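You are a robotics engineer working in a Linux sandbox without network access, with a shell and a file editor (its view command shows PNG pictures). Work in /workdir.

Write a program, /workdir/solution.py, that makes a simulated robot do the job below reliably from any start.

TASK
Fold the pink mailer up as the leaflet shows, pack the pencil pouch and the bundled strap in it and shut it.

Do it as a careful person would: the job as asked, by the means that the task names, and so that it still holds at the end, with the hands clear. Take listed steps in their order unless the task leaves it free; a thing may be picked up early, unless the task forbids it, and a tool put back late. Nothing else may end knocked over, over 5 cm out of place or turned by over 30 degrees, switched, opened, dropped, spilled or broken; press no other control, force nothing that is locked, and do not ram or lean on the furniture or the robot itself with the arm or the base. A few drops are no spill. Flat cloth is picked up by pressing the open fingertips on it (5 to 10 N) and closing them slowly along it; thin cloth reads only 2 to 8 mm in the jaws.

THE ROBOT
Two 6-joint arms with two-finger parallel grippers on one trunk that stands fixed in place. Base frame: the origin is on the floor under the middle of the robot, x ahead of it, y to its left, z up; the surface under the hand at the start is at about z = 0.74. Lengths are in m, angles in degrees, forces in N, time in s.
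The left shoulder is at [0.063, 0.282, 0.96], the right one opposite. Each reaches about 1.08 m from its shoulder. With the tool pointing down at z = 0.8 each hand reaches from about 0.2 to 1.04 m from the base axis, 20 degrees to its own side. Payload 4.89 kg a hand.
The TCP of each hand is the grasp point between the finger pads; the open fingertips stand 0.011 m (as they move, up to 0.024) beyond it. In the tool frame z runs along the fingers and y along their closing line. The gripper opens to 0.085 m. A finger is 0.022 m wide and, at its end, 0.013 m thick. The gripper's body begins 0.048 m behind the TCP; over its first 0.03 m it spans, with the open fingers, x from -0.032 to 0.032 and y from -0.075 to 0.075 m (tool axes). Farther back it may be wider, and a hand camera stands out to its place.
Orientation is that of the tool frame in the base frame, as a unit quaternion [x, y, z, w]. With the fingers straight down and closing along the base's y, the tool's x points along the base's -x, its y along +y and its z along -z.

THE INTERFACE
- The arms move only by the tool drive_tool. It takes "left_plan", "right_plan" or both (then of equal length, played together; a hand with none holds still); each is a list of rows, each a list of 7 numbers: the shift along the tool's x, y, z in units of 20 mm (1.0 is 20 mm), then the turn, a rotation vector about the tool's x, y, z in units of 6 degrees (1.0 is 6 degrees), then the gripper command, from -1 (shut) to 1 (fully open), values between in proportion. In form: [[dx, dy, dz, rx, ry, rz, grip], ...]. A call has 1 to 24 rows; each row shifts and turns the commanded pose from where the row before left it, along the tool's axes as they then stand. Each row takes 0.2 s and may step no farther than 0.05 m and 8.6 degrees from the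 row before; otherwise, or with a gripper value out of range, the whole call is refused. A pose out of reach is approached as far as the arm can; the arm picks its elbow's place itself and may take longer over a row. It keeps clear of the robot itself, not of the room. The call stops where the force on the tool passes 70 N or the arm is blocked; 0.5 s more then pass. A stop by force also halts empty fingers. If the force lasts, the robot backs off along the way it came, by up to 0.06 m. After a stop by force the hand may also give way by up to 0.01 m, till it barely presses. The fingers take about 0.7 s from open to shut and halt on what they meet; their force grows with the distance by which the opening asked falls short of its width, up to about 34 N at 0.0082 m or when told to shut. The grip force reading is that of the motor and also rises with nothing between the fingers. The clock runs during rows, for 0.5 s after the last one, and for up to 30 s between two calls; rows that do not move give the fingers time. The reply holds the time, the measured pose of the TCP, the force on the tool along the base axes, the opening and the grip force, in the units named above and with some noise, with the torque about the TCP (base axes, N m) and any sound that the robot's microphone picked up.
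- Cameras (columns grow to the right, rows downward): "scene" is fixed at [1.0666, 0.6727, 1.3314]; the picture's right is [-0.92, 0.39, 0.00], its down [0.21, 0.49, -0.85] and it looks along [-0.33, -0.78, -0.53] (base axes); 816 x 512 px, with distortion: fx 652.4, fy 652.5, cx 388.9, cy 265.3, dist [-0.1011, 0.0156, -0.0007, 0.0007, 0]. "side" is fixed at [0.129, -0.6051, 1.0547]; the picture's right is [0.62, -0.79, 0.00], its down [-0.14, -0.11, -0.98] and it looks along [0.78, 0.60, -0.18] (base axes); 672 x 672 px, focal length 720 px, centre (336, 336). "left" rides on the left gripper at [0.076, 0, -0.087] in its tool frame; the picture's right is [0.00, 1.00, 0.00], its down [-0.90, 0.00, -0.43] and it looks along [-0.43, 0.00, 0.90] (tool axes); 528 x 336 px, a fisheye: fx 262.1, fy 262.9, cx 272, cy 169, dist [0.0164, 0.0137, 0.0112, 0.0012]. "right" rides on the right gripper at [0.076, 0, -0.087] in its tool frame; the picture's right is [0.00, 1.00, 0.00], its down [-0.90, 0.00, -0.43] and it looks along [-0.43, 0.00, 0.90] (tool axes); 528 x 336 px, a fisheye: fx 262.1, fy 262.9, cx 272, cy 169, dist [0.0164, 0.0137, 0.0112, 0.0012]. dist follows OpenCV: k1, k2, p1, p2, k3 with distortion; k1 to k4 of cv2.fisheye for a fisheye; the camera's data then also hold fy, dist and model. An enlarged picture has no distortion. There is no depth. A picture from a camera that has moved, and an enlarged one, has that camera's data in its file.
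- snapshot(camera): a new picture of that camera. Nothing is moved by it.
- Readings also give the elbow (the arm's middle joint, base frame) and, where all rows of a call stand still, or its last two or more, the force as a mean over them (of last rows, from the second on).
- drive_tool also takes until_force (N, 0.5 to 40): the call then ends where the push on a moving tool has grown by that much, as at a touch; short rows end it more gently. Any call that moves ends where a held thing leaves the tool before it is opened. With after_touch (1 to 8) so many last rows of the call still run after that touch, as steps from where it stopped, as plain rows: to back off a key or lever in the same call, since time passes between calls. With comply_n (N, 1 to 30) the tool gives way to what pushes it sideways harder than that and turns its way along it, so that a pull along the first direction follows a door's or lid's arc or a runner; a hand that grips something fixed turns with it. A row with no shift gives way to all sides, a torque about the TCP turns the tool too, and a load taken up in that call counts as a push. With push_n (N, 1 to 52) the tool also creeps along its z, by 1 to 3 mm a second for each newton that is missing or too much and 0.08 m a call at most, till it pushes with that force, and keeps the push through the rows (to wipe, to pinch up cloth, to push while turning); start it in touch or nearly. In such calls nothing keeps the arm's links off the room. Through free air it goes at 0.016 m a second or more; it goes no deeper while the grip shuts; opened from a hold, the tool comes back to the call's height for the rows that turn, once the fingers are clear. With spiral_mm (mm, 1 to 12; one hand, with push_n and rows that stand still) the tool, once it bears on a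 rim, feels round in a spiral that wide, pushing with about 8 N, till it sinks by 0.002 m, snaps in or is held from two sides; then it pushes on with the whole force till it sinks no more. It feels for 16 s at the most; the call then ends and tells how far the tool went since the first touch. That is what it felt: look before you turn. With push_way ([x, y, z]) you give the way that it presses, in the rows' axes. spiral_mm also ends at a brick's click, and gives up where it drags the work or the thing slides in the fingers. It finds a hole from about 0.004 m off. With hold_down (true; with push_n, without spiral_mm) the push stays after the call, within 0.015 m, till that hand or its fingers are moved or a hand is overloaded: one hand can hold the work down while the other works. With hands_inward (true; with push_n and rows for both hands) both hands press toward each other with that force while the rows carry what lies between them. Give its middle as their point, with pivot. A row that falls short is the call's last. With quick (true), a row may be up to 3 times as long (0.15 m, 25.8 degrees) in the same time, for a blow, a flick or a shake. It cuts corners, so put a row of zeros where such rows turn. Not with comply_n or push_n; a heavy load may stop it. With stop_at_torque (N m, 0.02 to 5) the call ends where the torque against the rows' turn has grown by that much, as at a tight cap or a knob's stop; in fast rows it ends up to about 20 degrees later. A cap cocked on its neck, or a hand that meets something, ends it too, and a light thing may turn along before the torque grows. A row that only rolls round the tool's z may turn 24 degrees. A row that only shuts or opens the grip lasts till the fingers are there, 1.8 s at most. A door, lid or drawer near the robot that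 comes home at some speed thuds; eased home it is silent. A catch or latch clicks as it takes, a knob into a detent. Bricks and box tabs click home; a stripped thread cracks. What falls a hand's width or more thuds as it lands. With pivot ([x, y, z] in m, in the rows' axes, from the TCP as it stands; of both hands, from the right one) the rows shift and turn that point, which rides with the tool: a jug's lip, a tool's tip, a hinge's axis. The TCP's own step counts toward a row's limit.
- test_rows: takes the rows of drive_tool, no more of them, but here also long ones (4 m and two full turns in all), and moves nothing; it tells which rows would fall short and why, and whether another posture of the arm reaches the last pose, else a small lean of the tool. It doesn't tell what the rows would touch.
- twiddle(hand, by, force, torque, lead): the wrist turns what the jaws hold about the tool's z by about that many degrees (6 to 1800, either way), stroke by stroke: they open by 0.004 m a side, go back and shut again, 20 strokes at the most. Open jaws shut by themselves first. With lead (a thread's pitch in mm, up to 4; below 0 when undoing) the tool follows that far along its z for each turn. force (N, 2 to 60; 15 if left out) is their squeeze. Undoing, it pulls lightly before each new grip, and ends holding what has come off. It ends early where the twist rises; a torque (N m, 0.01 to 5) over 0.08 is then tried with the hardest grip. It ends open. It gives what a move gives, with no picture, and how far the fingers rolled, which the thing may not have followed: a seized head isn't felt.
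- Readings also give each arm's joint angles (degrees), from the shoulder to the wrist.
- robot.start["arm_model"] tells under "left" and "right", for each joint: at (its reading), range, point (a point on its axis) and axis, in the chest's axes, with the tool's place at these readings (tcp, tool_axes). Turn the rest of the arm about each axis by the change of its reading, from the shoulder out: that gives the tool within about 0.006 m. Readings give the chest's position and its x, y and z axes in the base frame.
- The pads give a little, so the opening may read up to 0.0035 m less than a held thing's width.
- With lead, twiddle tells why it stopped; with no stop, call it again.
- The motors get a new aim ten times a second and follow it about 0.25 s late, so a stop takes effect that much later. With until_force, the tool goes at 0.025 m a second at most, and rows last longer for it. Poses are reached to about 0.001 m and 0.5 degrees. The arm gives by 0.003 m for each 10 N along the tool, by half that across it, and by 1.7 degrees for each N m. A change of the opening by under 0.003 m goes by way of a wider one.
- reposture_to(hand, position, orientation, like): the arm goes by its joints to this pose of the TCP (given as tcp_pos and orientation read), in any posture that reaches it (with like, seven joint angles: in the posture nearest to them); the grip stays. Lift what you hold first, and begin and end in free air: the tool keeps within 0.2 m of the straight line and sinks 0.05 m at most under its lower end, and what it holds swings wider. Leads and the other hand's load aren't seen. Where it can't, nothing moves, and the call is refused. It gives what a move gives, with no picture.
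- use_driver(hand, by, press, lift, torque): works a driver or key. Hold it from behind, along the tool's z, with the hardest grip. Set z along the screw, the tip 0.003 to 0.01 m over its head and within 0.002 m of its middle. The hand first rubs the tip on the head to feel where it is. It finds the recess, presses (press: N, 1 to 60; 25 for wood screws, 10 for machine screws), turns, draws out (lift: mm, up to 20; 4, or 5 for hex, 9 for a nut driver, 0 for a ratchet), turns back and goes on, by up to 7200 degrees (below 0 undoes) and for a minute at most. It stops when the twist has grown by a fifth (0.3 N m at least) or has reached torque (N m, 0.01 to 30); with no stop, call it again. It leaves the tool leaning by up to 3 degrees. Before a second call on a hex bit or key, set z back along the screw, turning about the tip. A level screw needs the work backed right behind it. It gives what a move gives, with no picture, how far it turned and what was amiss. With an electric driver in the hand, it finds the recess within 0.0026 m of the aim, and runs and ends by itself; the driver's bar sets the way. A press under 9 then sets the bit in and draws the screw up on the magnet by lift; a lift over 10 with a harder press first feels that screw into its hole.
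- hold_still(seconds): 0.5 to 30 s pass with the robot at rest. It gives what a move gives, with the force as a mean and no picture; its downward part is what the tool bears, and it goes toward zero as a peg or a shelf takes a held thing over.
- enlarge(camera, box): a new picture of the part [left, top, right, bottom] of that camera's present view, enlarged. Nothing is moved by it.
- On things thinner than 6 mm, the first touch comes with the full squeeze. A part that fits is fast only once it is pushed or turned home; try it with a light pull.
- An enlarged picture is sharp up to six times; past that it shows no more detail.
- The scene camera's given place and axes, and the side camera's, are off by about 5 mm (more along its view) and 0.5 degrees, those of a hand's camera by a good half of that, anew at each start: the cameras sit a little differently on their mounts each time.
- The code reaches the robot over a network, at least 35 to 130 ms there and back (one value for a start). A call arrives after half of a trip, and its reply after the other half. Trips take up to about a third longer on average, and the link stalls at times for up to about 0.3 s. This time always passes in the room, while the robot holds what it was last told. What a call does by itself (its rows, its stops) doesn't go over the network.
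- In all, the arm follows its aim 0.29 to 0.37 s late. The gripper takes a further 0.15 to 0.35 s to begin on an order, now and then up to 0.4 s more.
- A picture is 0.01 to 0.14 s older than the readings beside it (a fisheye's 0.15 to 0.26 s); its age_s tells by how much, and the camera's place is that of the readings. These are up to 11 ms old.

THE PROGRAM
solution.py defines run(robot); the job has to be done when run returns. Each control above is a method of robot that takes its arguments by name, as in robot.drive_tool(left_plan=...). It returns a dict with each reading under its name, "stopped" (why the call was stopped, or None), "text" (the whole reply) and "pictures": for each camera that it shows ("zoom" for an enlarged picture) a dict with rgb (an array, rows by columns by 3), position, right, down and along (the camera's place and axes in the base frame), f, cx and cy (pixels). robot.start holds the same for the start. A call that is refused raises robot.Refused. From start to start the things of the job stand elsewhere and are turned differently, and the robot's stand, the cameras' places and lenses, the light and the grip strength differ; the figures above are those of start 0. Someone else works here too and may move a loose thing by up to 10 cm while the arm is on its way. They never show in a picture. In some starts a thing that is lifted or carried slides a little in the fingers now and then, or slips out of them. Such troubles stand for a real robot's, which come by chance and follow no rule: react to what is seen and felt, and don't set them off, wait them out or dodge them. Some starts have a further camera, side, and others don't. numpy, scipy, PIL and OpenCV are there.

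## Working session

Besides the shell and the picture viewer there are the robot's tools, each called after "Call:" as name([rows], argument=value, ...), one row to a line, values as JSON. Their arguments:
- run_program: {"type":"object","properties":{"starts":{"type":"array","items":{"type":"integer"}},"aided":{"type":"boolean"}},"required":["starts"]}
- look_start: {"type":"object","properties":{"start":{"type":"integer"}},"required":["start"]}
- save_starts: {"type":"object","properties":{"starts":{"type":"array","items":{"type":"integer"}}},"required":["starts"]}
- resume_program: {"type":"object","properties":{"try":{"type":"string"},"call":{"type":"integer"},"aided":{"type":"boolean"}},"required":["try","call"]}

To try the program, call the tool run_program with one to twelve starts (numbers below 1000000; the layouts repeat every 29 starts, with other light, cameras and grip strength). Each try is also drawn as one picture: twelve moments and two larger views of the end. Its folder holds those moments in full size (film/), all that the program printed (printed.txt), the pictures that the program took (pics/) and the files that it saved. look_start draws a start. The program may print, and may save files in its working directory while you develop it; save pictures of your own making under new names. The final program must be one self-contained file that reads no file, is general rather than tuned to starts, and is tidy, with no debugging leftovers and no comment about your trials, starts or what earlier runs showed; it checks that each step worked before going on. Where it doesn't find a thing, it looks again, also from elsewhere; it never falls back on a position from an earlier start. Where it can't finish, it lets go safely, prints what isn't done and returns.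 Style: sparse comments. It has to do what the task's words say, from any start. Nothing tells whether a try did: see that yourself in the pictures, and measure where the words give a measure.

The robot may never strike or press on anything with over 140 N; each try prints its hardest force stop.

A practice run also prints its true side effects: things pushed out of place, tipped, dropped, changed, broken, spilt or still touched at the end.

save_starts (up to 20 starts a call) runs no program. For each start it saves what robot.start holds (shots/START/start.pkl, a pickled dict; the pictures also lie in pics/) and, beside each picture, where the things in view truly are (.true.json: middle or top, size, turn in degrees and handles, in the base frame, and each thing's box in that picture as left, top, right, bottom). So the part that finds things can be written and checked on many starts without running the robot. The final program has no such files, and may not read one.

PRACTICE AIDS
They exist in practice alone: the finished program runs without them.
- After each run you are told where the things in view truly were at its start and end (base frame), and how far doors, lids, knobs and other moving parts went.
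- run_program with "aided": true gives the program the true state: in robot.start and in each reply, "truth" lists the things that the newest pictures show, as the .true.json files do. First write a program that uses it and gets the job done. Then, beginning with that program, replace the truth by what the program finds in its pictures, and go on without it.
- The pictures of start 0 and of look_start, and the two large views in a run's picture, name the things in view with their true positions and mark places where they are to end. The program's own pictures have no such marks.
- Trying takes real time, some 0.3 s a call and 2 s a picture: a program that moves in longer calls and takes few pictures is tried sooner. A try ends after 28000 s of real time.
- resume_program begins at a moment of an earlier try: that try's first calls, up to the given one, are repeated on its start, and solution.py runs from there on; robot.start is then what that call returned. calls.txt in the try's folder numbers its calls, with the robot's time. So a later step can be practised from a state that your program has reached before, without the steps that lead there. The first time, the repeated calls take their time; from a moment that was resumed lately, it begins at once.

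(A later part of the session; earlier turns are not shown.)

```bash
cd /workdir && cat src/5_job.py
```

```text
class Job(Hands):
    def __init__(self, robot):
        super().__init__(robot)
        self.items = [Item('pencil pouch', (125, 50, 18), GREY, STRIPE, (125, 12)),
                      Item('bundled strap', (110, 36, 16), BLUE, TAN, (42, 36))]
        self.bench = self.carrier = self.closer = None

    def steps(self):
        """Each step with the creases that are in doubt if it fails."""
        pouch, strap = self.items
        return [('finding the things', self.survey, []),
                ('raising the front wall', self.raise_front, ['front']),
                ('drawing the blank near', self.carry, ['front']),
                ('raising the back wall', self.raise_back, ['back', 'front', 'lid']),
                ('folding the right ears', self.right_ears, ['back', 'front']),
                ('folding the left ears', lambda: self.fold_ears('left'), ['back', 'front']),
                ('folding the right wall', self.first_side, ['right', 'back', 'front']),
                ('folding the left wall', self.second_side, ['left']),
                ('packing the pouch', lambda: self.pack(pouch, CARD), ['lid']),
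                ('packing the strap', lambda: self.pack(strap, CARD + pouch.height), ['lid']),
                ('folding the tuck flap and one wing', self.first_flaps, ['lid', 'tuck']),
                ('folding the other wing and shutting the lid', self.close, ['lid', 'tuck'])]

    def overview(self, x, apart):
        self.travel({hand: self.mailer.frame.into(Pose.of_tip(vec(x, -k * apart, BENCH + 360), tool(-90 * k)))
                     for hand, k in SIDE.items()}, 360)
        return self.look(*SIDE)

    def survey(self):
        """Finds the blank, the bench and the items, and learns from the blank how the cameras sit on the hands."""
        for x, apart in (720, 230), (640, 300), (780, 180):
            pictures = self.overview(x, apart)
            mailer, share = fit(locate(self.mailer, pictures, (680, 0, -80), (230, 330, 100)), pictures, {})
            if share > .3:
                break
        else:
            raise Trouble('the blank is not to be seen')
        x, y, _ = mailer.frame.o
        self.travel({hand: self.mailer.frame.into(Pose.of_tip(vec(x - 50, y / 2 - k * 170, BENCH + 300), tool(180, 0, 10)))
                     for hand, k in SIDE.items()}, 300)
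        pictures += self.look(*SIDE)
        self.mailer, share = fit(mailer, pictures, {}, list(self.mount.values()))
        self.bench = find_bench(pictures, self.mailer)
        if share < .6 or self.bench is None:
            raise Trouble('the blank is not seen clearly')
        for item in self.items:
            item.frame = item.find(pictures[:2], self.bench.out(vec(300, 260, 0)), 380)

    def front_wall(self, angle, out, aside):
        return self.mailer.folded({'front': angle}).point('front', out, aside)

    def worker(self):
        """The hand that lifts the front wall, and where the other holds the base down."""
        for hand in ('right', 'left') if self.mailer.frame.yaw > -95 else ('left', 'right'):
            k = SIDE[hand]
            pin = Pose.of_paddle(vec(-10 * k, 40, CARD), tool(90 + 45 * k, 90 + 45 * k, 33), -UP)
            if self.reaches(OTHER[hand], pin.raised(120), pin) and self.reaches(hand, self.upright_pinch(hand)):
                return hand, pin
        raise Trouble('the blank is out of reach')

    @staticmethod
    def upright_pinch(hand):
        return Pose.of_tip(vec(35 * SIDE[hand], -54, 32), tool(OUTWARD[hand]))

    def raise_front(self):
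        """The inner face of an open finger presses on the wall's edge, lifts it by friction and sweeps it over."""
        hand, pin = self.worker()
        aside, R = 35 * SIDE[hand], tool(OUTWARD[hand], 270, 4)

        def finger(point, gap=FULL):
            return Pose.of_finger(point, R, gap, -BACK)

        def sweep(angle):
            if angle > 90:
                return finger(self.front_wall(angle, 45, aside), 30)
            return finger(self.front_wall(angle, 58.8, aside) - 14 * UP, np.interp(angle, (55, 90), (60, 30)))

        start = finger(vec(aside, -119, -1.5))
        self.travel({hand: start.shifted(-60 * BACK)}, 170)
        self.pin(OTHER[hand], pin, 30, 170)
        self.watch([hand], 'front')
        if np.linalg.norm(self.stands(OTHER[hand]).p - pin.p) > 15:
            raise Trouble('the blank has moved')
        for _ in range(6):
            angle = self.mailer.angle['front']
            newtons, by = (12, 25) if angle < 3 else (10, 40)
            self.go(hand, start.shifted(8 * UP))
            self.go(hand, start, step=3)
            self.push(hand, newtons, BACK)
            arc = [self.front_wall(angle + a, 58.8, 0) - self.front_wall(angle, 58.8, 0) for a in range(5, by + 1, 5)]
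            self.push(hand, newtons, BACK, *map(self.at(hand).shifted, arc), step=3)
            self.expect({'front': angle + by})
            self.watch(SIDE, 'front')
            self.rebase(hand)
            if self.mailer.angle['front'] > 38:
                break
            self.go(hand, self.at(hand).shifted(vec(0, -14, -8)))
            self.expect({'front': max(0, self.mailer.angle['front'] * .6 - 6)})
        self.require('front', 38)
        self.go(hand, *map(sweep, (60, 70, 80, 90, 100, 110, 120, 130, 137, 143, 130, 115, 100, 90)), step=8)
        self.go(hand, self.upright_pinch(hand).jaws(60))
        self.lift(OTHER[hand], 30)
        self.expect({'front': 72})
        self.inspect([OTHER[hand]], 'front')
        self.require('front', 55)
        self.carrier = hand

    def work_place(self):
        """Near the front edge of the bench, clear of the items and as squarely before the robot as can be."""
        def merit(frame):
            spots = [frame.into(item.frame.out(item.length / 2 * k * ACROSS))
                     for item in self.items if item.frame for k in (-1, 0, 1)]
            return min([np.linalg.norm(rim - spot, axis=1).min() for spot in spots] + [65]) - .2 * abs(frame.o[1])

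        rim, yaw = self.mailer.rim()[0], np.clip(self.bench.yaw, -106, -74)
        depth = 80 + 75 * abs(np.sin(np.radians(yaw - self.bench.yaw)))
        return max((Frame(*self.bench.out(vec(x, depth, 0))[:2], yaw) for x in range(220, 291, 10)), key=merit)

    def grasp_front(self, hand):
        pinch = self.upright_pinch(hand)
        if np.linalg.norm(self.stands(hand).tip() - pinch.tip()) > 15:
            self.approach(hand, pinch.jaws(60), 60, 150)
        self.go(hand, pinch.jaws(30))
        self.pinch(hand, pinch, CARD)
        self.expect({'front': 90})

    def carry(self):
        hand, goal = self.carrier, self.work_place()
        self.grasp_front(hand)
        grasp = self.at(hand)
        tilted = grasp.turned(vec(0, 270, 0), ACROSS, -14)
        self.go(hand, tilted, step=10, swing=4)
        self.mailer = Mailer(goal, self.mailer.angle)
        self.go(hand, tilted, step=15, swing=3)
        self.go(hand, grasp, step=10)
        self.inspect([OTHER[hand]], 'front')
        if self.mailer.frame.apart(goal) > 30:
            raise Trouble('the blank has not come along')

    def raise_back(self):
        """One hand tips the blank, the other gets under the lid and swings it over with the back wall."""
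        holder, hand = self.carrier, OTHER[self.carrier]
        k = SIDE[holder]

        def swing(angle):
            bent = self.mailer.folded({'back': angle, 'lid': 0})
            point = bent.point('back', 187, -60 * k, -10) - 14 * UP * np.cos(np.radians(min(angle, 90)))
            return Pose.of_tip(point, from_side(hand, 52))

        def press(angle, out=50, aside=-20):
            bent = self.mailer.folded({'back': angle})
            return Pose.of_paddle(bent.point('back', out, aside * k), tool(OUTWARD[holder], 90, 20), -BACK)

        if not 1 < self.gap(holder) < 7:
            self.grasp_front(holder)
        grasp, under = self.at(holder), Pose.of_tip(vec(-60 * k, 238, 12), from_side(hand, 52))
        self.go(holder, grasp.turned(vec(215 * k, 50, 0), vec(-145, 215 * k, 0), 16), step=10, swing=4)
        self.feel(holder, CARD)
        beside = under.shifted(-42 * k * ACROSS)
        self.travel({hand: beside}, 170, beside, under)
        self.go(holder, grasp, step=10, swing=4)
        self.release(holder, 60, 60)
        self.pin(holder, Pose.of_paddle(vec(45 * k, -20, CARD), tool(270, OUTWARD[holder], 20), -UP), 25, 100)
        self.expect({'front': 70, 'back': 6, 'lid': 4})
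        self.watch(SIDE)
        self.go(hand, *map(swing, (15, 25, 35, 45, 55, 65, 75, 85, 75, 65, 55, 45, 40)), step=25)
        self.lift(holder, 90)
        self.pin(holder, Pose.of_paddle(vec(143 * k, -12, CARD), tool(OUTWARD[holder], OUTWARD[holder], 27), -UP), 25, 100)
        self.expect({'back': 41, 'lid': 2})
        self.watch(SIDE, 'back')
        self.go(hand, *map(swing, range(45, 136, 10)), step=25)
        self.go(hand, press(133, 180, -50), press(133), step=15)
        self.go(hand, *map(press, (150, 158, 166, 174, 180)), step=4, slack=35)
        self.go(hand, press(140), *(Pose.of_tip(vec(x * k, y, z), tool(OUTWARD[holder], 90, lean))
                                    for x, y, z, lean in ((-20, 65, 50, 12), (-20, 150, 60, 0), (-170, 140, 130, 0))))
        self.lift(holder, 100)
        self.expect({'front': 70, 'back': 80, 'left back ear': -12, 'right back ear': -12})
        self.inspect(SIDE, 'back', 'front', 'lid')
        self.require('back', 68)

    def hold_front(self, hand):
        pinch = Pose.of_tip(vec(30 * SIDE[hand], -54, 32), from_side(hand, 30)).turned(vec(0, -54, CARD / 2), ACROSS, 3)
        self.approach(hand, pinch.jaws(60), 50, 130)
        self.pinch(hand, pinch, CARD)
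        self.expect({'front': 87})
        self.inspect([OTHER[hand]], 'back')

    def fold_ears(self, hand):
        k, R = SIDE[hand], from_side(hand, 50)
        self.hold_front(OTHER[hand])
        for wall, j, out, aside in ('back', 1, 31, vec(-5 * k, 48, 0)), ('front', -1, 27, vec(0, -22, 0)):
            ear = '%s %s ear' % (hand, wall)

            def sweep(angle):
                return self.mailer.pushing(ear, angle, out, 77 * j, R)

            clear = sweep(95).shifted(45 * k * ACROSS)
            self.approach(hand, sweep(0).shifted(aside), 70, 120)
            self.go(hand, *map(sweep, (*range(0, 136, 15), 148)), step=10)
            stuck = self.resisted(hand, 9)
            self.go(hand, sweep(120), sweep(95), clear, clear.back(50))
            if stuck:
                raise Trouble('the %s sticks' % ear)
            self.expect({ear: 75})
        ears = hand + ' back ear', hand + ' front ear'
        self.inspect([hand], 'back', *ears)
        for ear in ears:
            self.require(ear, 45)

    def right_ears(self):
        self.fold_ears('right')
        self.release('left', 60, 60)
        self.expect({'front': 80})
        self.inspect(SIDE, 'front', 'back')

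    def nudge_back(self, hand):
        """A push on the lid's wing brings the back wall upright again."""
        def push(angle):
            return self.mailer.folded({'back': angle}).pushing(hand + ' wing', 0, 38, 165.6, from_side(hand, 60))

        behind = push(self.mailer.angle['back'] - 9)
        self.approach(hand, behind, 60, 150)
        self.go(hand, push(80), push(91), push(80), push(74), step=5)
        self.go(hand, push(74).back(60))
        self.expect({'back': 83})
        self.inspect([hand], 'back')

    def clasp_ears(self, hand):
        """Takes both ears of one side by their tips and presses them down, which holds both walls upright."""
        k, holder, back = SIDE[hand], OTHER[hand], min(84, self.mailer.angle['back'])
        self.go(holder, self.at(holder).turned(vec(0, -54, CARD / 2), ACROSS, 84 - back), swing=2)
        pinch = Pose.of_tip(vec(87.5 * k, 6.5, 20), from_front(25))
        self.approach(hand, pinch.shifted(7 * k * ACROSS).jaws(50), 70, 120)
        self.go(hand, pinch, step=2)
        self.pinch(hand, pinch, CARD)
        self.release(holder, 50, 60)
        depth = self.stands(hand).p[2] - (85 - back) / 1.1
        for _ in range(12):
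            left = self.stands(hand).p[2] - depth
            if left < .7:
                break
            self.go(hand, self.at(hand).shifted(-UP * np.clip(left, 1, 3)), step=3)
        self.go(hand, self.at(hand).shifted(.35 * self.force(hand) @ self.mailer.frame.R))
        self.expect({'front': 87, 'back': 84, hand + ' front ear': 90, hand + ' back ear': 90})
        self.inspect([holder], 'back')
        self.require('back', 78)

    def raise_side(self, hand, pivot, tip):
        """The other hand tips the mailer; the shut fingers get under the side flap and lay it over the ears."""
        k, holder = SIDE[hand], OTHER[hand]

        def paddle(x, z, slope, lean, spin):
            normal = vec(-k * np.sin(np.radians(slope)), 0, np.cos(np.radians(slope)))
            R = tool(OUTWARD[holder] + k * spin, OUTWARD[hand], lean)
            return Pose.of_paddle(vec(k * x, -2, z) - normal * CARD / 2, R, normal)

        def rising(angle, lean, spin=0, out=83):
            return paddle(90.7 + out * np.cos(np.radians(angle)), 1.5 + out * np.sin(np.radians(angle)), angle, lean, spin)

        def laying(angle, lean):
            top, inner = np.radians([min(angle, 90), angle])
            x, z = 90.7 - 6.9 * np.sin(top) - 40 * np.sin(inner), 60.6 + 6.9 * np.cos(top) + 40 * np.cos(inner)
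            return paddle(x, z, 90 + angle, lean, 90)

        grasp, beside = self.at(holder), rising(15, 55).shifted(50 * k * ACROSS)
        self.go(holder, grasp.turned(-k * pivot * ACROSS, BACK, -k * tip), step=5)
        self.travel({hand: beside}, 90, beside, rising(15, 55))
        self.both({holder: [grasp], hand: [rising(26, 55)]}, step=6)
        self.go(hand, rising(35, 55), rising(45, 55), rising(55, 52), rising(65, 46, 20), rising(75, 40, 45),
                rising(85, 34, 70), rising(92, 30, 90, 90), step=12)
        self.go(hand, laying(20, 28), laying(40, 22), laying(60, 12), laying(80, 0), laying(95, -10), step=8)

    def roll_side(self, hand):
        """The jaws open over the wall, close on it and, with the palm on its top, bring the tabs into their slots."""
        k = SIDE[hand]

        def inner_finger(x, z, lean, gap):
            return Pose.of_finger(vec(k * x, -2, z), tool(270, OUTWARD[hand], lean), gap, -k * ACROSS)

        def astride(x, z, gap, lean=42, y=26):
            return Pose.of_tip(vec(k * x, y, z), from_front(lean), gap)

        self.go(hand, *(inner_finger(44, 59, -12, gap) for gap in (0, 8, 16, 24, 32, 40, 48, 56, 62)))
        self.go(hand, *(inner_finger(*at) for at in ((44, 48, -5, 55), (48, 38, 0, 46), (51, 26, 0, 43), (54, 15, 0, 39),
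                                                     (63, 15, 0, 30), (70, 16, 0, 23), (76, 18, 0, 17))), step=10)
        self.expect({hand + ' outer': 90, hand + ' top': 80, hand + ' inner': 95,
                     hand + ' front ear': 90, hand + ' back ear': 90})
        self.go(hand, astride(85, 24, 17, 20, 10), astride(86, 26, 17))
        self.heard = ''
        for z in 11, 7, 3, 7, 16, 7:
            self.go(hand, astride(86, z, 17), step=4)
            self.go(hand, astride(87.5, z, 6))
            self.go(hand, astride(87.5, z, 13))
            if 'click' in self.heard:
                break
        self.push(hand, 32 if 'click' in self.heard else 45, -UP, *[self.at(hand)] * 8)
        self.rebase(hand)
        self.go(hand, astride(87.5, 24, 13))
        self.grip(hand, 40)
        self.lift(hand, 80)
        self.expect(dict(zip(creases(hand), LATCHED)))

    def first_side(self):
        if not 1 < self.gap('right') < 7:
            self.hold_front('right')
        self.nudge_back('left')
        self.clasp_ears('left')
        self.raise_side('right', 215, 8)
        self.roll_side('right')
        self.release('left', 50, 60)
        self.expect({'left front ear': 73, 'left back ear': 71})
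        self.inspect(SIDE, 'right', 'back')
        self.require('right outer', 80)

    def second_side(self):
        self.hold_front('right')
        self.raise_side('left', 92, 12)
        self.roll_side('left')
        self.release('right', 50, 60)
        self.inspect(SIDE, 'left', 'back', 'lid')
        self.require('left outer', 80)

    def sight(self, item):
        """Finds the item on the bench, looking from several places if need be."""
        for x, apart in (720, 230), (800, 180), (620, 300):
            item.frame = item.find(self.overview(x, apart), self.bench.out(vec(320, 260, 0)), 420)
            if item.frame:
                return self.stand_by(*SIDE)
        raise Trouble('the %s is not to be seen' % item.name)

    def passage(self, item, hand, azimuth, lean):
        """The grasp across the item with the camera that way, and the way round the lid to the front of the mailer."""
        k, middle = SIDE[hand], self.mailer.frame.into(item.frame.o)
        middle[2] = 4 + 11 * np.sin(np.radians(lean))
        grasp, R = Pose.of_tip(middle, tool(azimuth, azimuth, lean), item.width), tool(OUTWARD[hand], OUTWARD[hand], lean)
        behind, beside = (Pose.of_tip(vec(200 * k, y, 45), R, item.width) for y in (np.clip(middle[1], -25, 215), -25))
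        frame = self.mailer.frame
        turning = [frame.into(pose) for pose in self.across(hand, frame.out(grasp.raised(45)), frame.out(behind))]
        return [grasp, grasp.raised(45), *turning, beside, beside.raised(85)]

    def plan(self, item):
        """The hand, camera azimuth and lean with which the item can be taken, or None."""
        frame = self.mailer.frame
        hand = 'left' if frame.into(item.frame.o)[0] < 0 else 'right'
        ends = sorted((item.frame.yaw + by for by in (0, 180)), key=lambda end: heading(end) @ self.bench.R[:, 1])
        for lean in 0, 12, 22:
            for end in ends[:1 if lean else 2]:
                try:
                    path = self.passage(item, hand, end - frame.yaw, lean)
                except Trouble:
                    continue
                if self.reaches(hand, path[0].back(90), *path) and self.clearance(path[0].back(90), *path) > 8:
                    return hand, end - frame.yaw, lean
        return None

    def draw_near(self, item):
        """The shut fingers press on the item and slide it toward a free spot beside the lid."""
        middle = self.mailer.frame.into(item.frame.o) * (1, 1, 0)
        hand = 'left' if middle[0] < 0 else 'right'
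        way = vec(205 * SIDE[hand], 170, 0) - middle
        way *= min(1, 110 / np.linalg.norm(way))
        azimuth = 270 + 25 * SIDE[hand]
        press = Pose.of_paddle(middle + item.height * UP, tool(azimuth, azimuth, 28), -UP)
        if self.clearance(press.raised(120), press, press.shifted(way)) < 5:
            press = Pose.of_tip(middle + item.height * UP, tool(OUTWARD[hand]))
        self.fetch(hand, press.raised(100))
        self.pin(hand, press, 8, 100)
        self.push(hand, 8, -UP, self.at(hand).shifted(way), step=6)
        self.lift(hand, 100)
        self.spot(item, hand)

    def fetch(self, hand, pose):
        """Goes to a pose behind the mailer, round the lid."""
        if self.stands(hand).tip()[1] < 100 < pose.tip()[1]:
            self.travel({hand: Pose.of_tip(vec(240 * SIDE[hand], 150, 130), tool(OUTWARD[hand]))}, 130)
        self.travel({hand: pose}, pose.tip()[2])

    def spot(self, item, hand):
        """Looks at the item from close by. Tells whether it is still where it was."""
        before, item.frame = item.frame, item.find(self.look(hand), item.frame.o, 130)
        if item.frame is None:
            self.sight(item)
            return False
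        return np.linalg.norm((item.frame.o - before.o)[:2]) < 8 and abs(item.frame.R[:, 0] @ before.R[:, 1]) < .12

    def pick(self, item):
        if item.frame is None:
            self.sight(item)
        for _ in range(8):
            plan = self.plan(item)
            if plan is None:
                self.draw_near(item)
                continue
            hand, azimuth, lean = plan
            self.fetch(hand, self.passage(item, *plan)[0].jaws(FULL).back(90))
            if self.spot(item, hand):
                break
        else:
            raise Trouble('the %s cannot be taken' % item.name)
        azimuth += (item.frame.yaw - self.mailer.frame.yaw - azimuth + 90) % 180 - 90
        grasp, *path = self.passage(item, hand, azimuth, lean)
        around = grasp.jaws(item.width + 24)
        self.go(hand, around.back(60), around.back(28))
        if self.go(hand, around, step=5, until_force=8):
            raise Trouble('a finger has met the %s' % item.name)
        self.pinch(hand, grasp.jaws(item.width - 12), item.width)
        item.frame = None
        self.go(hand, *(pose.jaws(item.width - 12) for pose in path), step=20, swing=6)
        self.feel(hand, item.width)
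        self.look(hand)
        return hand, lean

    def pack(self, item, floor):
        hand, lean = self.pick(item)
        angle = np.radians(lean)
        low = 70 - 43 * np.cos(angle) + 13 * np.sin(angle)
        y = min(0, self.mailer.point('lid', 35, 0, CARD / 2)[1] - 66)
        R = turn(ACROSS, 8) @ tool(OUTWARD[hand], OUTWARD[hand], lean)
        over, near, inside = (Pose.of_tip(vec(0, *at), R, item.width).jaws(item.width - 12)
                              for at in ((y - 8, 85), (y, low + 12), (y, low)))
        self.go(hand, over, step=20)
        self.feel(hand, item.width)
        self.go(hand, near, step=12)
        self.go(hand, inside, step=3, until_force=4)
        self.grip(hand, item.width + 7)
        self.go(hand, self.at(hand).shifted(vec(0, -10, 70)), over.shifted(vec(0, -10, 30)).jaws(FULL))
        pictures = self.look(hand)
        self.go(hand, self.at(hand).shifted(200 * SIDE[hand] * ACROSS))
        self.inspect(SIDE)
        lying = item.find(pictures, self.mailer.frame.o, 50, BENCH + floor, PINK)
        if lying is None:
            raise Trouble('the %s is not in the mailer' % item.name)

    def lid(self, slope=None):
        """The mailer with its lid at that slope from flat open, and the turn from an upright lid to that."""
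        back = self.mailer.angle['back']
        slope = back + self.mailer.angle['lid'] if slope is None else slope
        return self.mailer.folded({'lid': slope - back}), turn(ACROSS, slope - 90)

    def fold_tuck(self, hand):
        k, (mailer, tilt) = SIDE[hand], self.lid()

        def sweep(angle):
            return mailer.pushing('tuck', angle, 42, 10 * k, tilt @ from_side(hand, 20))

        behind = sweep(0).shifted(20 * tilt @ BACK)
        self.travel({hand: behind}, 250, behind)
        self.go(hand, *map(sweep, (*range(0, 121, 15), 132)), step=10)
        self.go(hand, sweep(110), sweep(90), sweep(70), sweep(70).back(50))
        self.expect({'tuck': 66})

    def fold_wing(self, hand):
        k, (mailer, tilt) = SIDE[hand], self.lid()

        def sweep(angle):
            R = tilt @ turn(UP, -k * np.interp(angle, (90, 150), (0, 30))) @ from_side(hand, 60)
            return mailer.pushing(hand + ' wing', angle, 38, 165.6, R)

        self.approach(hand, sweep(0).shifted(20 * tilt @ BACK), 60, 200)
        self.go(hand, *map(sweep, (*range(0, 151, 15), 160, 170, 174)), step=10)
        self.go(hand, sweep(140), sweep(120), sweep(100), sweep(80), sweep(80).back(60))
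        self.expect({hand + ' wing': 90})

    def first_flaps(self):
        holder = self.nearer_hand()
        hand, (mailer, tilt) = OTHER[holder], self.lid()
        pinch = Pose.of_tip(mailer.point('lid', 65, 60 * SIDE[holder], 0), tilt @ from_side(holder, 60))
        self.approach(holder, pinch.jaws(60), 110, 150)
        self.pinch(holder, pinch, CARD)
        self.inspect([hand])
        self.fold_tuck(hand)
        self.fold_wing(hand)
        self.release(holder, 60, 110)
        self.inspect(SIDE, 'tuck', hand + ' wing')
        self.require('tuck', 50)
        self.require(hand + ' wing', 75)
        self.closer = holder

    def nearer_hand(self):
        return 'left' if self.mailer.frame.o[1] > -45 else 'right'

    def close(self):
        hand, holder = self.closer, OTHER[self.closer]
        pinch = Pose.of_tip(vec(87.4 * SIDE[holder], -8, 43), from_front(42))
        self.approach(holder, pinch.jaws(28), 70, 120)
        self.pinch(holder, pinch, 10)
        self.go(holder, pinch.turned(pinch.tip() * (1, 1, 0), BACK, 1.5 * SIDE[holder]))
        self.inspect([hand], 'back')
        self.fold_wing(hand)
        self.inspect([hand], hand + ' wing', 'lid')
        self.require(hand + ' wing', 75)
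        self.shut(hand)

    def shut(self, hand):
        """The jaws take the ridge of lid and tuck flap between them, steer the flap in and press the lid home."""
        holder, aside = OTHER[hand], 22 * SIDE[hand]

        def on_lid(slope, out, lean, gap=FULL):
            return Pose.of_finger(self.lid(slope)[0].point('lid', out, aside), tool(OUTWARD[hand], 270, lean), gap, BACK)

        def astride(slope, tuck, lean, gap=42):
            mailer = self.lid(slope)[0].folded({'tuck': tuck})
            lid, flap = ([mailer.point(name, out, aside) for out in (0, 1)] for name in ('lid', 'tuck'))
            span = flap[0] - lid[0] + gap * turn(ACROSS, lean) @ BACK
            return on_lid(slope, np.linalg.solve(np.c_[lid[1] - lid[0], flap[0] - flap[1]][1:], span[1:])[0], lean, gap)

        def steer(*stations, step=8):
            self.go(hand, *(astride(*at) for at in stations), step=step)
            if self.gap(hand) > 47 or self.resisted(hand, 9):
                raise Trouble('a flap catches on a wall')

        slope = self.mailer.angle['back'] + self.mailer.angle['lid']
        catch = astride(slope, 108, slope - 90)
        self.approach(hand, catch.back(30).shifted(3 * BACK), 40, 240)
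        self.go(hand, catch, step=5)
        steer((92, 108, 0), (100, 108, 2), (110, 108, 5), (122, 108, 8))
        self.release(holder, 28, 90)
        self.go(holder, self.at(holder).shifted(120 * SIDE[holder] * ACROSS))
        steer((132, 108, 10), (142, 108, 13))
        steer((150, 107, 15), (158, 105, 16), step=5)
        self.go(hand, on_lid(159, 70, 12, 55), on_lid(160, 70, 10))
        self.go(hand, on_lid(168, 70, 5), on_lid(175, 70, 0), on_lid(180, 70, 0), on_lid(185, 70, 0), step=5)
        self.lift(hand, 90)
        self.expect({'back': 88, 'lid': 91, 'tuck': 90, 'left wing': 90, 'right wing': 90})
        self.inspect(SIDE, 'lid')
        self.require('lid', 176 - self.mailer.angle['back'])

    def attempt(self, step, unsure):
        for tries_left in 2, 1, 0:
            try:
                return step()
            except Trouble:
                self.let_go()
                if not tries_left:
                    raise
                if self.bench:
                    self.stand_by(*SIDE, height=250)
                    self.inspect(SIDE, *unsure)


def run(robot):
    job = Job(robot)
    steps = job.steps()
    for done, (_, step, unsure) in enumerate(steps):
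        try:
            job.attempt(step, unsure)
        except (Trouble, robot.Refused) as trouble:
            job.let_go()
            print('Stopped, as %s. Not done: %s.' % (trouble, ', '.join(name for name, *_ in steps[done:])))
            return
    print('The mailer is folded, packed and shut.')
```

```bash
cd /workdir && cat src/3_vision.py; cat dev/wrap.py; cat tmp/e.py; cat dev/lg.sh
```

```text
class Picture:
    """A picture of a hand camera. The mount is that camera's error: a shift and a turn in its own axes."""

    def __init__(self, data, mount):
        self.data, self.mount = data, mount
        self.place, self.axes = 1000 * vec(*data['position']), np.array([data[k] for k in ('right', 'down', 'along')])
        red, green, blue = cv2.split(cv2.GaussianBlur(data['rgb'].astype(np.float32), (0, 0), .7) + 5)
        self.reds, light = (red, red - green), np.max([red, green, blue], 0)
        self.colour = np.dstack([np.log(red / green).clip(-.35, .3), np.log(blue / green).clip(-.45, .45)])
        self.lit = light > .42 * np.percentile(light, 85)
        self.card = self.lit & (self.colour[..., 1] > -.17) & (red < 2 * green) & ((red > 1.04 * green) | (red > 250))
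        self.colour[self.lit & ~self.card, 0] = self.colour[self.lit & ~self.card, 0].clip(None, .04)

    def project(self, points, mount=None):
        mount, data = self.mount if mount is None else mount, self.data
        d = ((points - self.place) @ self.axes.T - mount[:3]) @ cv2.Rodrigues(np.radians(mount[3:]))[0]
        radius = np.hypot(d[..., 0], d[..., 1]) + 1e-9
        angle = np.arctan2(radius, d[..., 2]).clip(None, 1.5)
        scale = angle * np.polyval([*data['dist'][::-1], 1], angle ** 2) / radius
        return d[..., :2] * scale[..., None] * (data['f'], data['fy']) + (data['cx'], data['cy'])

    @staticmethod
    def read(image, pixels):
        """The image at the nearest pixels; zero outside it."""
        u, v = np.moveaxis(np.rint(pixels).astype(int), -1, 0)
        inside = (u >= 0) & (u < image.shape[1]) & (v >= 0) & (v < image.shape[0])
        values = image[v * inside, u * inside]
        values[~inside] = 0
        return values

    def match(self, points, colours, places, z):
        """For each place, how well the picture's colours at the points go with the given ones."""
        scores = []
        for some in np.array_split(places, len(places) * len(points) // 300000 + 1):
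            pixels = self.project(placed(points, some, z))
            weight = self.read(self.lit, pixels)[..., None]
            count = weight.sum(1, keepdims=True) + 1e-6
            seen, wanted = (weight * (c - (weight * c).sum(1, keepdims=True) / count)
                            for c in (self.read(self.colour, pixels), colours))
            noise = .04 ** 2 * len(points)
            scores.append((seen * wanted).sum((1, 2)) / np.sqrt(((seen ** 2).sum((1, 2)) + noise) * spread(colours)))
        return np.concatenate(scores)

    def shape(self, pixels):
        """The mask of the mailer whose rim falls on these pixels."""
        mask = np.zeros(self.lit.shape, np.uint8)
        for name in PANELS:
            cv2.fillPoly(mask, [np.rint(16 * pixels[OWNER == name]).astype(np.int32)], 1, shift=4)
        return mask > 0

    def likeness(self, mailer):
        mask = self.shape(self.project(mailer.frame.out(mailer.rim()[0])))
        return np.corrcoef(np.r_[mask[self.lit], 0, 1], np.r_[self.colour[self.lit, 0], 0, 0])[0, 1]

    def outline(self, mailer):
        """The rim points on the mailer's silhouette: their numbers, pixels and outward normals, longer where near."""
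        points, along, outward = mailer.rim()
        face, sight = np.cross(outward, along), mailer.frame.into(self.place) - points
        facing = np.sum(face * unit(sight), 1)
        far_side = np.sum(outward * sight, 1) < 0
        middle, ahead, beyond, edge = (self.project(mailer.frame.out(points + d)) for d in (
            0, along, outward, face * (CARD / 2 * np.sign(facing) * far_side)[:, None]))
        normal = unit((ahead - middle)[:, ::-1] * (1, -1) + 1e-9)
        normal *= np.sign(np.sum(normal * (beyond - middle), 1, keepdims=True) + 1e-9)
        normal *= (300 / np.linalg.norm(sight, axis=1, keepdims=True)).clip(1, 3)
        mask = self.shape(middle)
        keep = (np.abs(facing) > .2) & self.read(mask, middle - 4 * normal) & self.read(self.lit, middle - 4 * normal)
        for by in (2.5, 5):
            keep &= ~self.read(mask, middle + by * normal) & self.read(np.ones_like(mask), middle + by * normal)
        return np.flatnonzero(keep), edge[keep], normal[keep]

    def edges(self, pixels, normal, reach):
        """How far along each normal the card ends, and whether it does within the reach."""
        steps = np.arange(-reach - 3, reach + 3.1, .5)
        line = pixels[:, None] + steps[:, None] * normal[:, None]
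        profiles = [ndimage.map_coordinates(image, line.T[::-1], order=1, mode='nearest').T for image in self.reds]
        drop = -ndimage.gaussian_filter1d(profiles, 2, order=1).min(0)
        peaks = (drop == ndimage.maximum_filter1d(drop, 3)) & (drop > 1.5) & (np.abs(steps) <= reach)
        peaks &= self.read(self.card, line - 3 * normal[:, None])
        best = np.argmax((peaks * drop / (1 + .5 * (steps / reach) ** 2))[:, 1:-1], 1) + 1
        before, peak, after = (drop[np.arange(len(best)), best + i] for i in (-1, 0, 1))
        found = peaks.any(1)
        return found * (steps[best] + .25 * (after - before) / (2 * peak - before - after).clip(1e-6)), found


def spread(colours):
    return np.sum((colours - colours.mean(0)) ** 2)


MAT, PINK, GREY, BLUE, TAN, STRIPE = np.array([(-.22, -.15), (.22, .03), (0, -.05), (-.33, .4), (.03, -.17), (.24, .13)])


def search(pictures, points, colours, middle, reach, step, z):
    """The best place (x, y, yaw) for a pattern of coloured points, and its score."""
    step = np.array(step, float)
    places = middle + grid(*(s * np.arange(-(r // s), r // s + 1) for r, s in zip(reach, step)))
    for _ in range(4):
        scores = np.max([picture.match(points, colours, places, z) for picture in pictures], 0)
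        best, step = places[np.argsort(-scores)[:8]], step / 2
        places = np.unique((best[:, None] + grid(*[range(-2, 3)] * 3) * step).reshape(-1, 3), axis=0)
    return best[0], scores.max()


def locate(mailer, pictures, middle, reach):
    """The mailer, folded as it is, at the place where its silhouette fits best."""
    points, _, outward = mailer.rim()
    keep = np.unique(np.concatenate([picture.outline(mailer)[0] for picture in pictures]))
    if not any(mailer.angle.values()) or len(keep) < 40:
        inside = np.linalg.norm((points + 12 * outward)[:, None] - points, axis=2).min(1) < 8
        keep = np.flatnonzero(~inside)
    keep = keep[::len(keep) // 60 + 1]
    pattern = np.vstack([points[keep] - 13 * outward[keep], points[keep] + 13 * outward[keep]])
    colours = np.repeat([PINK, MAT], len(keep), 0)
    place, _ = search(pictures, pattern, colours, middle, reach, (18, 18, 8), mailer.frame.o[2])
    return Mailer(Frame(*place, mailer.frame.o[2]), mailer.angle)


def refold(mailer, pictures, name):
    """The mailer with one crease, or one whole side flap, folded so that it looks most like the pictures."""
    def merit(trial):
        change = abs(trial.angle[names[0]] - mailer.angle[names[0]])
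        return np.mean([picture.likeness(trial) for picture in pictures]) - 3e-5 * change

    names, shapes = creases(name), SIDE_SHAPES if name in SIDE else grid(range(0, 121, 10))
    return max([mailer] + [mailer.folded(dict(zip(names, shape))) for shape in shapes], key=merit)


def fit(mailer, pictures, doubt, mounts=()):
    """Lays the silhouette on the card's edges. Doubt tells by how much each crease's angle may be off.

    Returns the mailer and the share of the silhouette that fits. The mounts that are given are adjusted too.
    """
    names, frame = list(doubt), mailer.frame
    prior = np.r_[frame.o[:2], frame.yaw, [mailer.angle[name] for name in names], np.zeros(6 * len(mounts))]
    sigma = np.r_[20, 20, 10, list(doubt.values()), ([2] * 3 + [.3] * 3) * len(mounts)]

    def build(values):
        for mount, error in zip(mounts, values[3 + len(names):].reshape(-1, 6)):
            mount[:] = error
        return Mailer(Frame(*values[:3], frame.o[2]), {**mailer.angle, **dict(zip(names, values[3:]))})

    def depths(values, outlines):
        model = build(values)
        points = model.frame.out(model.rim()[0])
        return np.concatenate([np.sum(picture.project(points[keep]) * normal, 1) / np.sum(normal ** 2, 1)
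                               for picture, (keep, _, normal) in zip(pictures, outlines)])

    values = prior.copy()
    for reach in (14, 12, 9, 6, 4, 3, 2):
        model = build(values)
        outlines = [picture.outline(model) for picture in pictures]
        edges = [picture.edges(pixels, normal, reach) for picture, (_, pixels, normal) in zip(pictures, outlines)]
        miss, found = (np.concatenate(part) for part in zip(*edges))
        here = depths(values, outlines)
        glare = np.repeat(np.eye(len(pictures)), [len(keep) for keep, _, _ in outlines], 1)
        J = np.vstack([[10 * (depths(values + d, outlines) - here) for d in .1 * np.eye(len(values))], glare]).T
        stiffness, pull = np.r_[sigma, [.3] * len(glare)] ** -2., np.r_[prior - values, np.zeros(len(glare))]
        change = np.zeros(len(pull))
        for scale in np.array([1, .5, .3, .3, .3]) * reach:
            weighted = J.T * found / (1 + ((miss - J @ change) / scale) ** 2) ** 2
            change = np.linalg.solve(weighted @ J + np.diag(stiffness), weighted @ miss + stiffness * pull)
        values = values + change[:len(values)]
    return build(values), np.sum(found & (np.abs(miss) < 1.5)) / max(len(miss), 50)


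class Item:
    """A thing to pack, known by its colour and that of a mark on its top."""

    def __init__(self, name, size, body, mark, mark_size):
        self.name, (self.length, self.width, self.height) = name, size
        self.body, self.mark, self.mark_size = body, mark, vec(*mark_size)
        self.frame = None

    def pattern(self, columns, rows, ground):
        half = vec(self.length, self.width) / 2
        flat = grid(np.linspace(-1, 1, columns), np.linspace(-1, 1, rows)) * (half + 8)
        on, marked = (np.all(np.abs(flat) < size, 1, keepdims=True) for size in (half, self.mark_size / 2))
        heights = np.where(marked, self.height, self.height * .6)
        return np.c_[flat, heights], np.where(marked, self.mark, np.where(on, self.body, ground))

    def find(self, pictures, middle, reach, z=BENCH, ground=MAT):
        """The frame under the item, or None."""
        place, _ = search(pictures, *self.pattern(8, 5, ground), (*middle[:2], 0), (reach, reach, 90), (10, 10, 15), z)
        place, self.score = search(pictures, *self.pattern(30, 15, ground), place, (9, 9, 9), (3, 3, 3), z)
        return Frame(*place, z) if self.score > .6 else None


def find_bench(pictures, mailer):
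    """The frame at the front left corner of the green mat under the mailer, or None."""
    xs, ys = np.arange(250, 1250, 4), np.arange(-700, 700, 4)
    cells = grid(xs, ys, [BENCH])
    green = np.zeros(len(cells), bool)
    for picture in pictures:
        red, blue = picture.read(picture.colour * picture.lit[..., None], picture.project(cells)).T
        green |= (red < -.11) & (blue < .35 * red + .03)
    patches = ndimage.label(ndimage.binary_opening(green.reshape(len(xs), -1), iterations=2))[0].ravel()
    beside = spatial.KDTree(mailer.frame.out(mailer.rim()[0])).query(cells)[0] < 12
    mat = cells[np.isin(patches, np.flatnonzero(np.bincount(patches[beside])[1:] > 15) + 1)]
    if len(mat) < 2000:
        return None
    frame = min((Frame(0, 0, mailer.frame.yaw + by) for by in range(-45, 45)),
                key=lambda frame: np.ptp(frame.into(mat)[:, :2], axis=0).prod())
    return Frame(*frame.out(frame.into(mat).min(0))[:2], frame.yaw)


import pickle, traceback, sys, time
np.set_printoptions(precision=1, suppress=True, linewidth=200)
def short(n): return ''.join(w[0] for w in n.split())
TN = {'front': 'front wall', 'back': 'back wall', 'lid': 'lid', 'tuck': 'tuck flap'}
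for h in SIDE:
    TN.update({h + ' front ear': h + ' front ear', h + ' back ear': h + ' back ear', h + ' wing': h + ' lid wing', h + ' outer': h + ' outer wall', h + ' top': h + ' wall top', h + ' inner': h + ' inner wall'})
class Count:
    def __init__(s, r, n): s.r, s.n, s.start, s.Refused = r, n, r.start, r.Refused
    def __getattr__(s, k):
        def f(**kw):
            s.n += 1
            return getattr(s.r, k)(**kw)
        return f
_fit = fit
def fit(*a):
    m, q = _fit(*a); SHARES.append(round(float(q), 2)); return m, q
SHARES = []; LOOKS = []; OUT = []
def say(*a):
    OUT.append(' '.join(map(str, a)))
class Dev(Job):
    def T(s): return {t['name'].replace('pink mailer ', ''): t for t in s.reply.get('truth', [])}
    def true_frame(s):
        T = s.T()
        if 'pink mailer' not in T: return None
        m = T['pink mailer']; a = m['yaw']
        if 'left outer wall' in T and 'right outer wall' in T:
            d = np.array(T['right outer wall']['pivot']) - T['left outer wall']['pivot']; a = np.degrees(np.arctan2(d[1], d[0]))
        return Frame(m['centre'][0] * 1000, m['centre'][1] * 1000, a)
    def where(s):
        return '/'.join('%s:%d' % (f.name, f.lineno) for f in traceback.extract_stack() if f.name in Job.__dict__ and f.name not in ('attempt', '__init__'))[-34:]
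    def status(s, seen=False):
        T, F = s.T(), s.true_frame()
        if F is None: return ''
        e = s.mailer.frame.into(F.o)
        out = 'box %.1f %.1f y%.1f t%s |' % (e[0], e[1], F.yaw - s.mailer.frame.yaw, T['pink mailer'].get('tilt'))
        for n, tn in TN.items():
            if tn in T and (abs(T[tn]['now']) > 3 or s.mailer.angle[n] > 3):
                out += ' %s=%.0f' % (short(n), T[tn]['now'])
                if seen and abs(T[tn]['now'] - s.mailer.angle[n]) > 2: out += '(%.0f)' % s.mailer.angle[n]
        return out
    def move(s, paths, **kw):
        h0 = len(s.heard); st = super().move(paths, **kw); h = next(iter(paths))
        say('  #%d' % s.robot.n, s.where(), h[0], s.stands(h).tip().round(0), 'w%.1f' % s.gap(h), 'F', (s.force(h) @ s.mailer.frame.R).round(0), s.status(), s.heard[h0:], (st or '')[:50])
        return st
    def look(s, *hands):
        P = super().look(*hands)
        LOOKS.append(dict(n=s.robot.n, where=s.where(), hands=hands, data=[p.data for p in P], state=s.state(), truth=s.T(), poses={h: (s.pose(h).p, s.pose(h).R, s.gap(h)) for h in SIDE}))
        return P
    def recognise(s, pictures, unsure):
        SHARES.clear(); ok = super().recognise(pictures, unsure); LOOKS[-1]['unsure'] = unsure
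        say('SEE #%d L%d' % (s.robot.n, len(LOOKS) - 1), s.where(), ok, SHARES, s.status(True))
        return ok
    def spot(s, item, hand):
        r = super().spot(item, hand); s.item(item, item.frame); return r
    def item(s, item, f):
        t = s.T().get(item.name)
        if t and f: say('ITEM L%d' % (len(LOOKS) - 1), item.name, 'score %.2f' % item.score, 'err', f.into(np.array(t['centre']) * 1000)[:2], '%.0f' % ((t['yaw'] - f.yaw + 90) % 180 - 90), 'at', s.mailer.frame.into(np.array(t['centre']) * 1000))
        else: say('ITEM L%d' % (len(LOOKS) - 1), item.name, f and s.mailer.frame.into(f.o), getattr(item, 'score', 0))
    def state(s):
        fr = lambda f: f and [float(f.o[0]), float(f.o[1]), float(f.yaw)]
        extra = {k: v for k, v in vars(s).items() if isinstance(v, (str, bool, int, set)) and k != 'heard'}
        return dict(frame=fr(s.mailer.frame), angle={k: float(v) for k, v in s.mailer.angle.items()}, mount={h: m.tolist() for h, m in s.mount.items()},
                    bench=fr(s.bench), items=[fr(i.frame) for i in s.items], extra=extra, gaps={h: float(a.gap) for h, a in s.aim.items()})
    def restore(s, d):
        fr = lambda f: f and Frame(*f)
        s.mailer = Mailer(fr(d['frame']), d['angle']); s.bench = fr(d['bench']); vars(s).update(d['extra'])
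        for h in SIDE: s.mount[h][:] = d['mount'][h]; s.rebase(h, d['gaps'][h])
        for i, f in zip(s.items, d['items']): i.frame = fr(f)
def run(robot):
    n0 = 0
    if STATE: robot.start['arm_model'] = STATE['model']; n0 = STATE['n']
    job = Dev(Count(robot, n0)); states = {}; fails = 0; t0 = time.time()
    if STATE: job.restore(STATE)
    let_go = job.let_go
    def logged():
        nonlocal fails
        e = sys.exc_info()[1]; fails += 1
        if isinstance(e, Trouble):
            msg = 'TROUBLE #%d %s %s %s' % (job.robot.n, e, ['%s:%d' % (f.name, f.lineno) for f in traceback.extract_tb(e.__traceback__)][1:5], job.status())
            say(msg); print(msg[:260])
        if fails > RETRIES: raise SystemExit
        let_go()
    job.let_go = logged
    try:
        for i, (name, step, unsure) in enumerate(job.steps()):
            if not FIRST <= i <= LAST: continue
            states[i] = dict(job.state(), n=job.robot.n, model=robot.start['arm_model'])
            say('STEP', i, name, '#%d' % job.robot.n, 't%.0f' % job.reply['time'])
            job.attempt(step, unsure)
            if i == 0:
                say('SEE', job.status(), job.mount, 'bench', job.bench.o, job.bench.yaw)
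                for it in job.items: job.item(it, it.frame)
        states[LAST + 1] = dict(job.state(), n=job.robot.n, model=robot.start['arm_model'])
        print('done', job.status())
    except (SystemExit, Trouble): pass
    finally:
        say('END', 'real %.0f' % (time.time() - t0))
        open('log.txt', 'w').write('\n'.join(OUT) + '\n'); pickle.dump(states, open('states.pkl', 'wb')); pickle.dump(LOOKS, open('looks.pkl', 'wb'))
def go(s,hand,*path,**kw):
    if traceback.extract_stack()[-2].name!='steer': return Job.go(s,hand,*path,**kw)
    from PIL import Image
    o=OTHER[hand]
    for p in path:
        a=s.at(hand)
        for q in (Pose((a.p+p.p)/2,p.R,p.gap),p):
            Job.go(s,hand,q,**kw); T=s.T()
            say('X #%d'%s.robot.n,'w%.1f g%.1f'%(s.gap(hand),s.reply[hand+'_grasp_force']),'F',s.force(hand)@s.mailer.frame.R,'HF',s.force(o)@s.mailer.frame.R,' '.join('%s=%.1f'%(short(k),T[v]['now']) for k,v in TN.items() if v in T and k in('left wing','left outer','right outer','right wing','lid','back','tuck')))
            if s.gap(hand)>46 or s.resisted(hand,7):
                for c in ('left','right','scene'): Image.fromarray(s.robot.snapshot(camera=c)['pictures'][c]['rgb']).save('x_%d_%s.png'%(s.robot.n,c))
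Dev.go=go
Dev.nearer_hand=lambda s:'right'
# lg.sh RUN FROM TO : log lines between two call numbers
awk -v a=$2 -v b=$3 '{if(match($0,/#[0-9]+/))n=substr($0,RSTART+1,RLENGTH-1)+0; if(n>=a&&n<=b)print}' /workdir/runs/$1*/log.txt | sed -E 's/^ +//; s/#([0-9]+) [^ ]*\/([a-z_]+:[0-9]+)/#\1 \2/; s/(L[0-9]+) [^ ]*\/([a-z_]+:[0-9]+)/\1 \2/; s/\. +/ /g; s/\.\]/]/g; s/\[ +/[/g; s/stopped in row.*/STOP/; s/box //' | cut -c1-${4:-150}
```

```bash
cd /workdir && ls; ls runs 2>/dev/null | tail -20; ls -d tries/* 2>/dev/null | tail
```

```text
dev
pics
runs
shots
solution.py
src
start0
tmp
058_start19
058_start8
059_start3
060_start1
060_start3
060_start7
060_start8
061_start10
061_start12
061_start3
061_start7
062_start10
062_start12
062_start2
062_start3
063_start10
064_start10
064_start16
064_start2
064_start5
```

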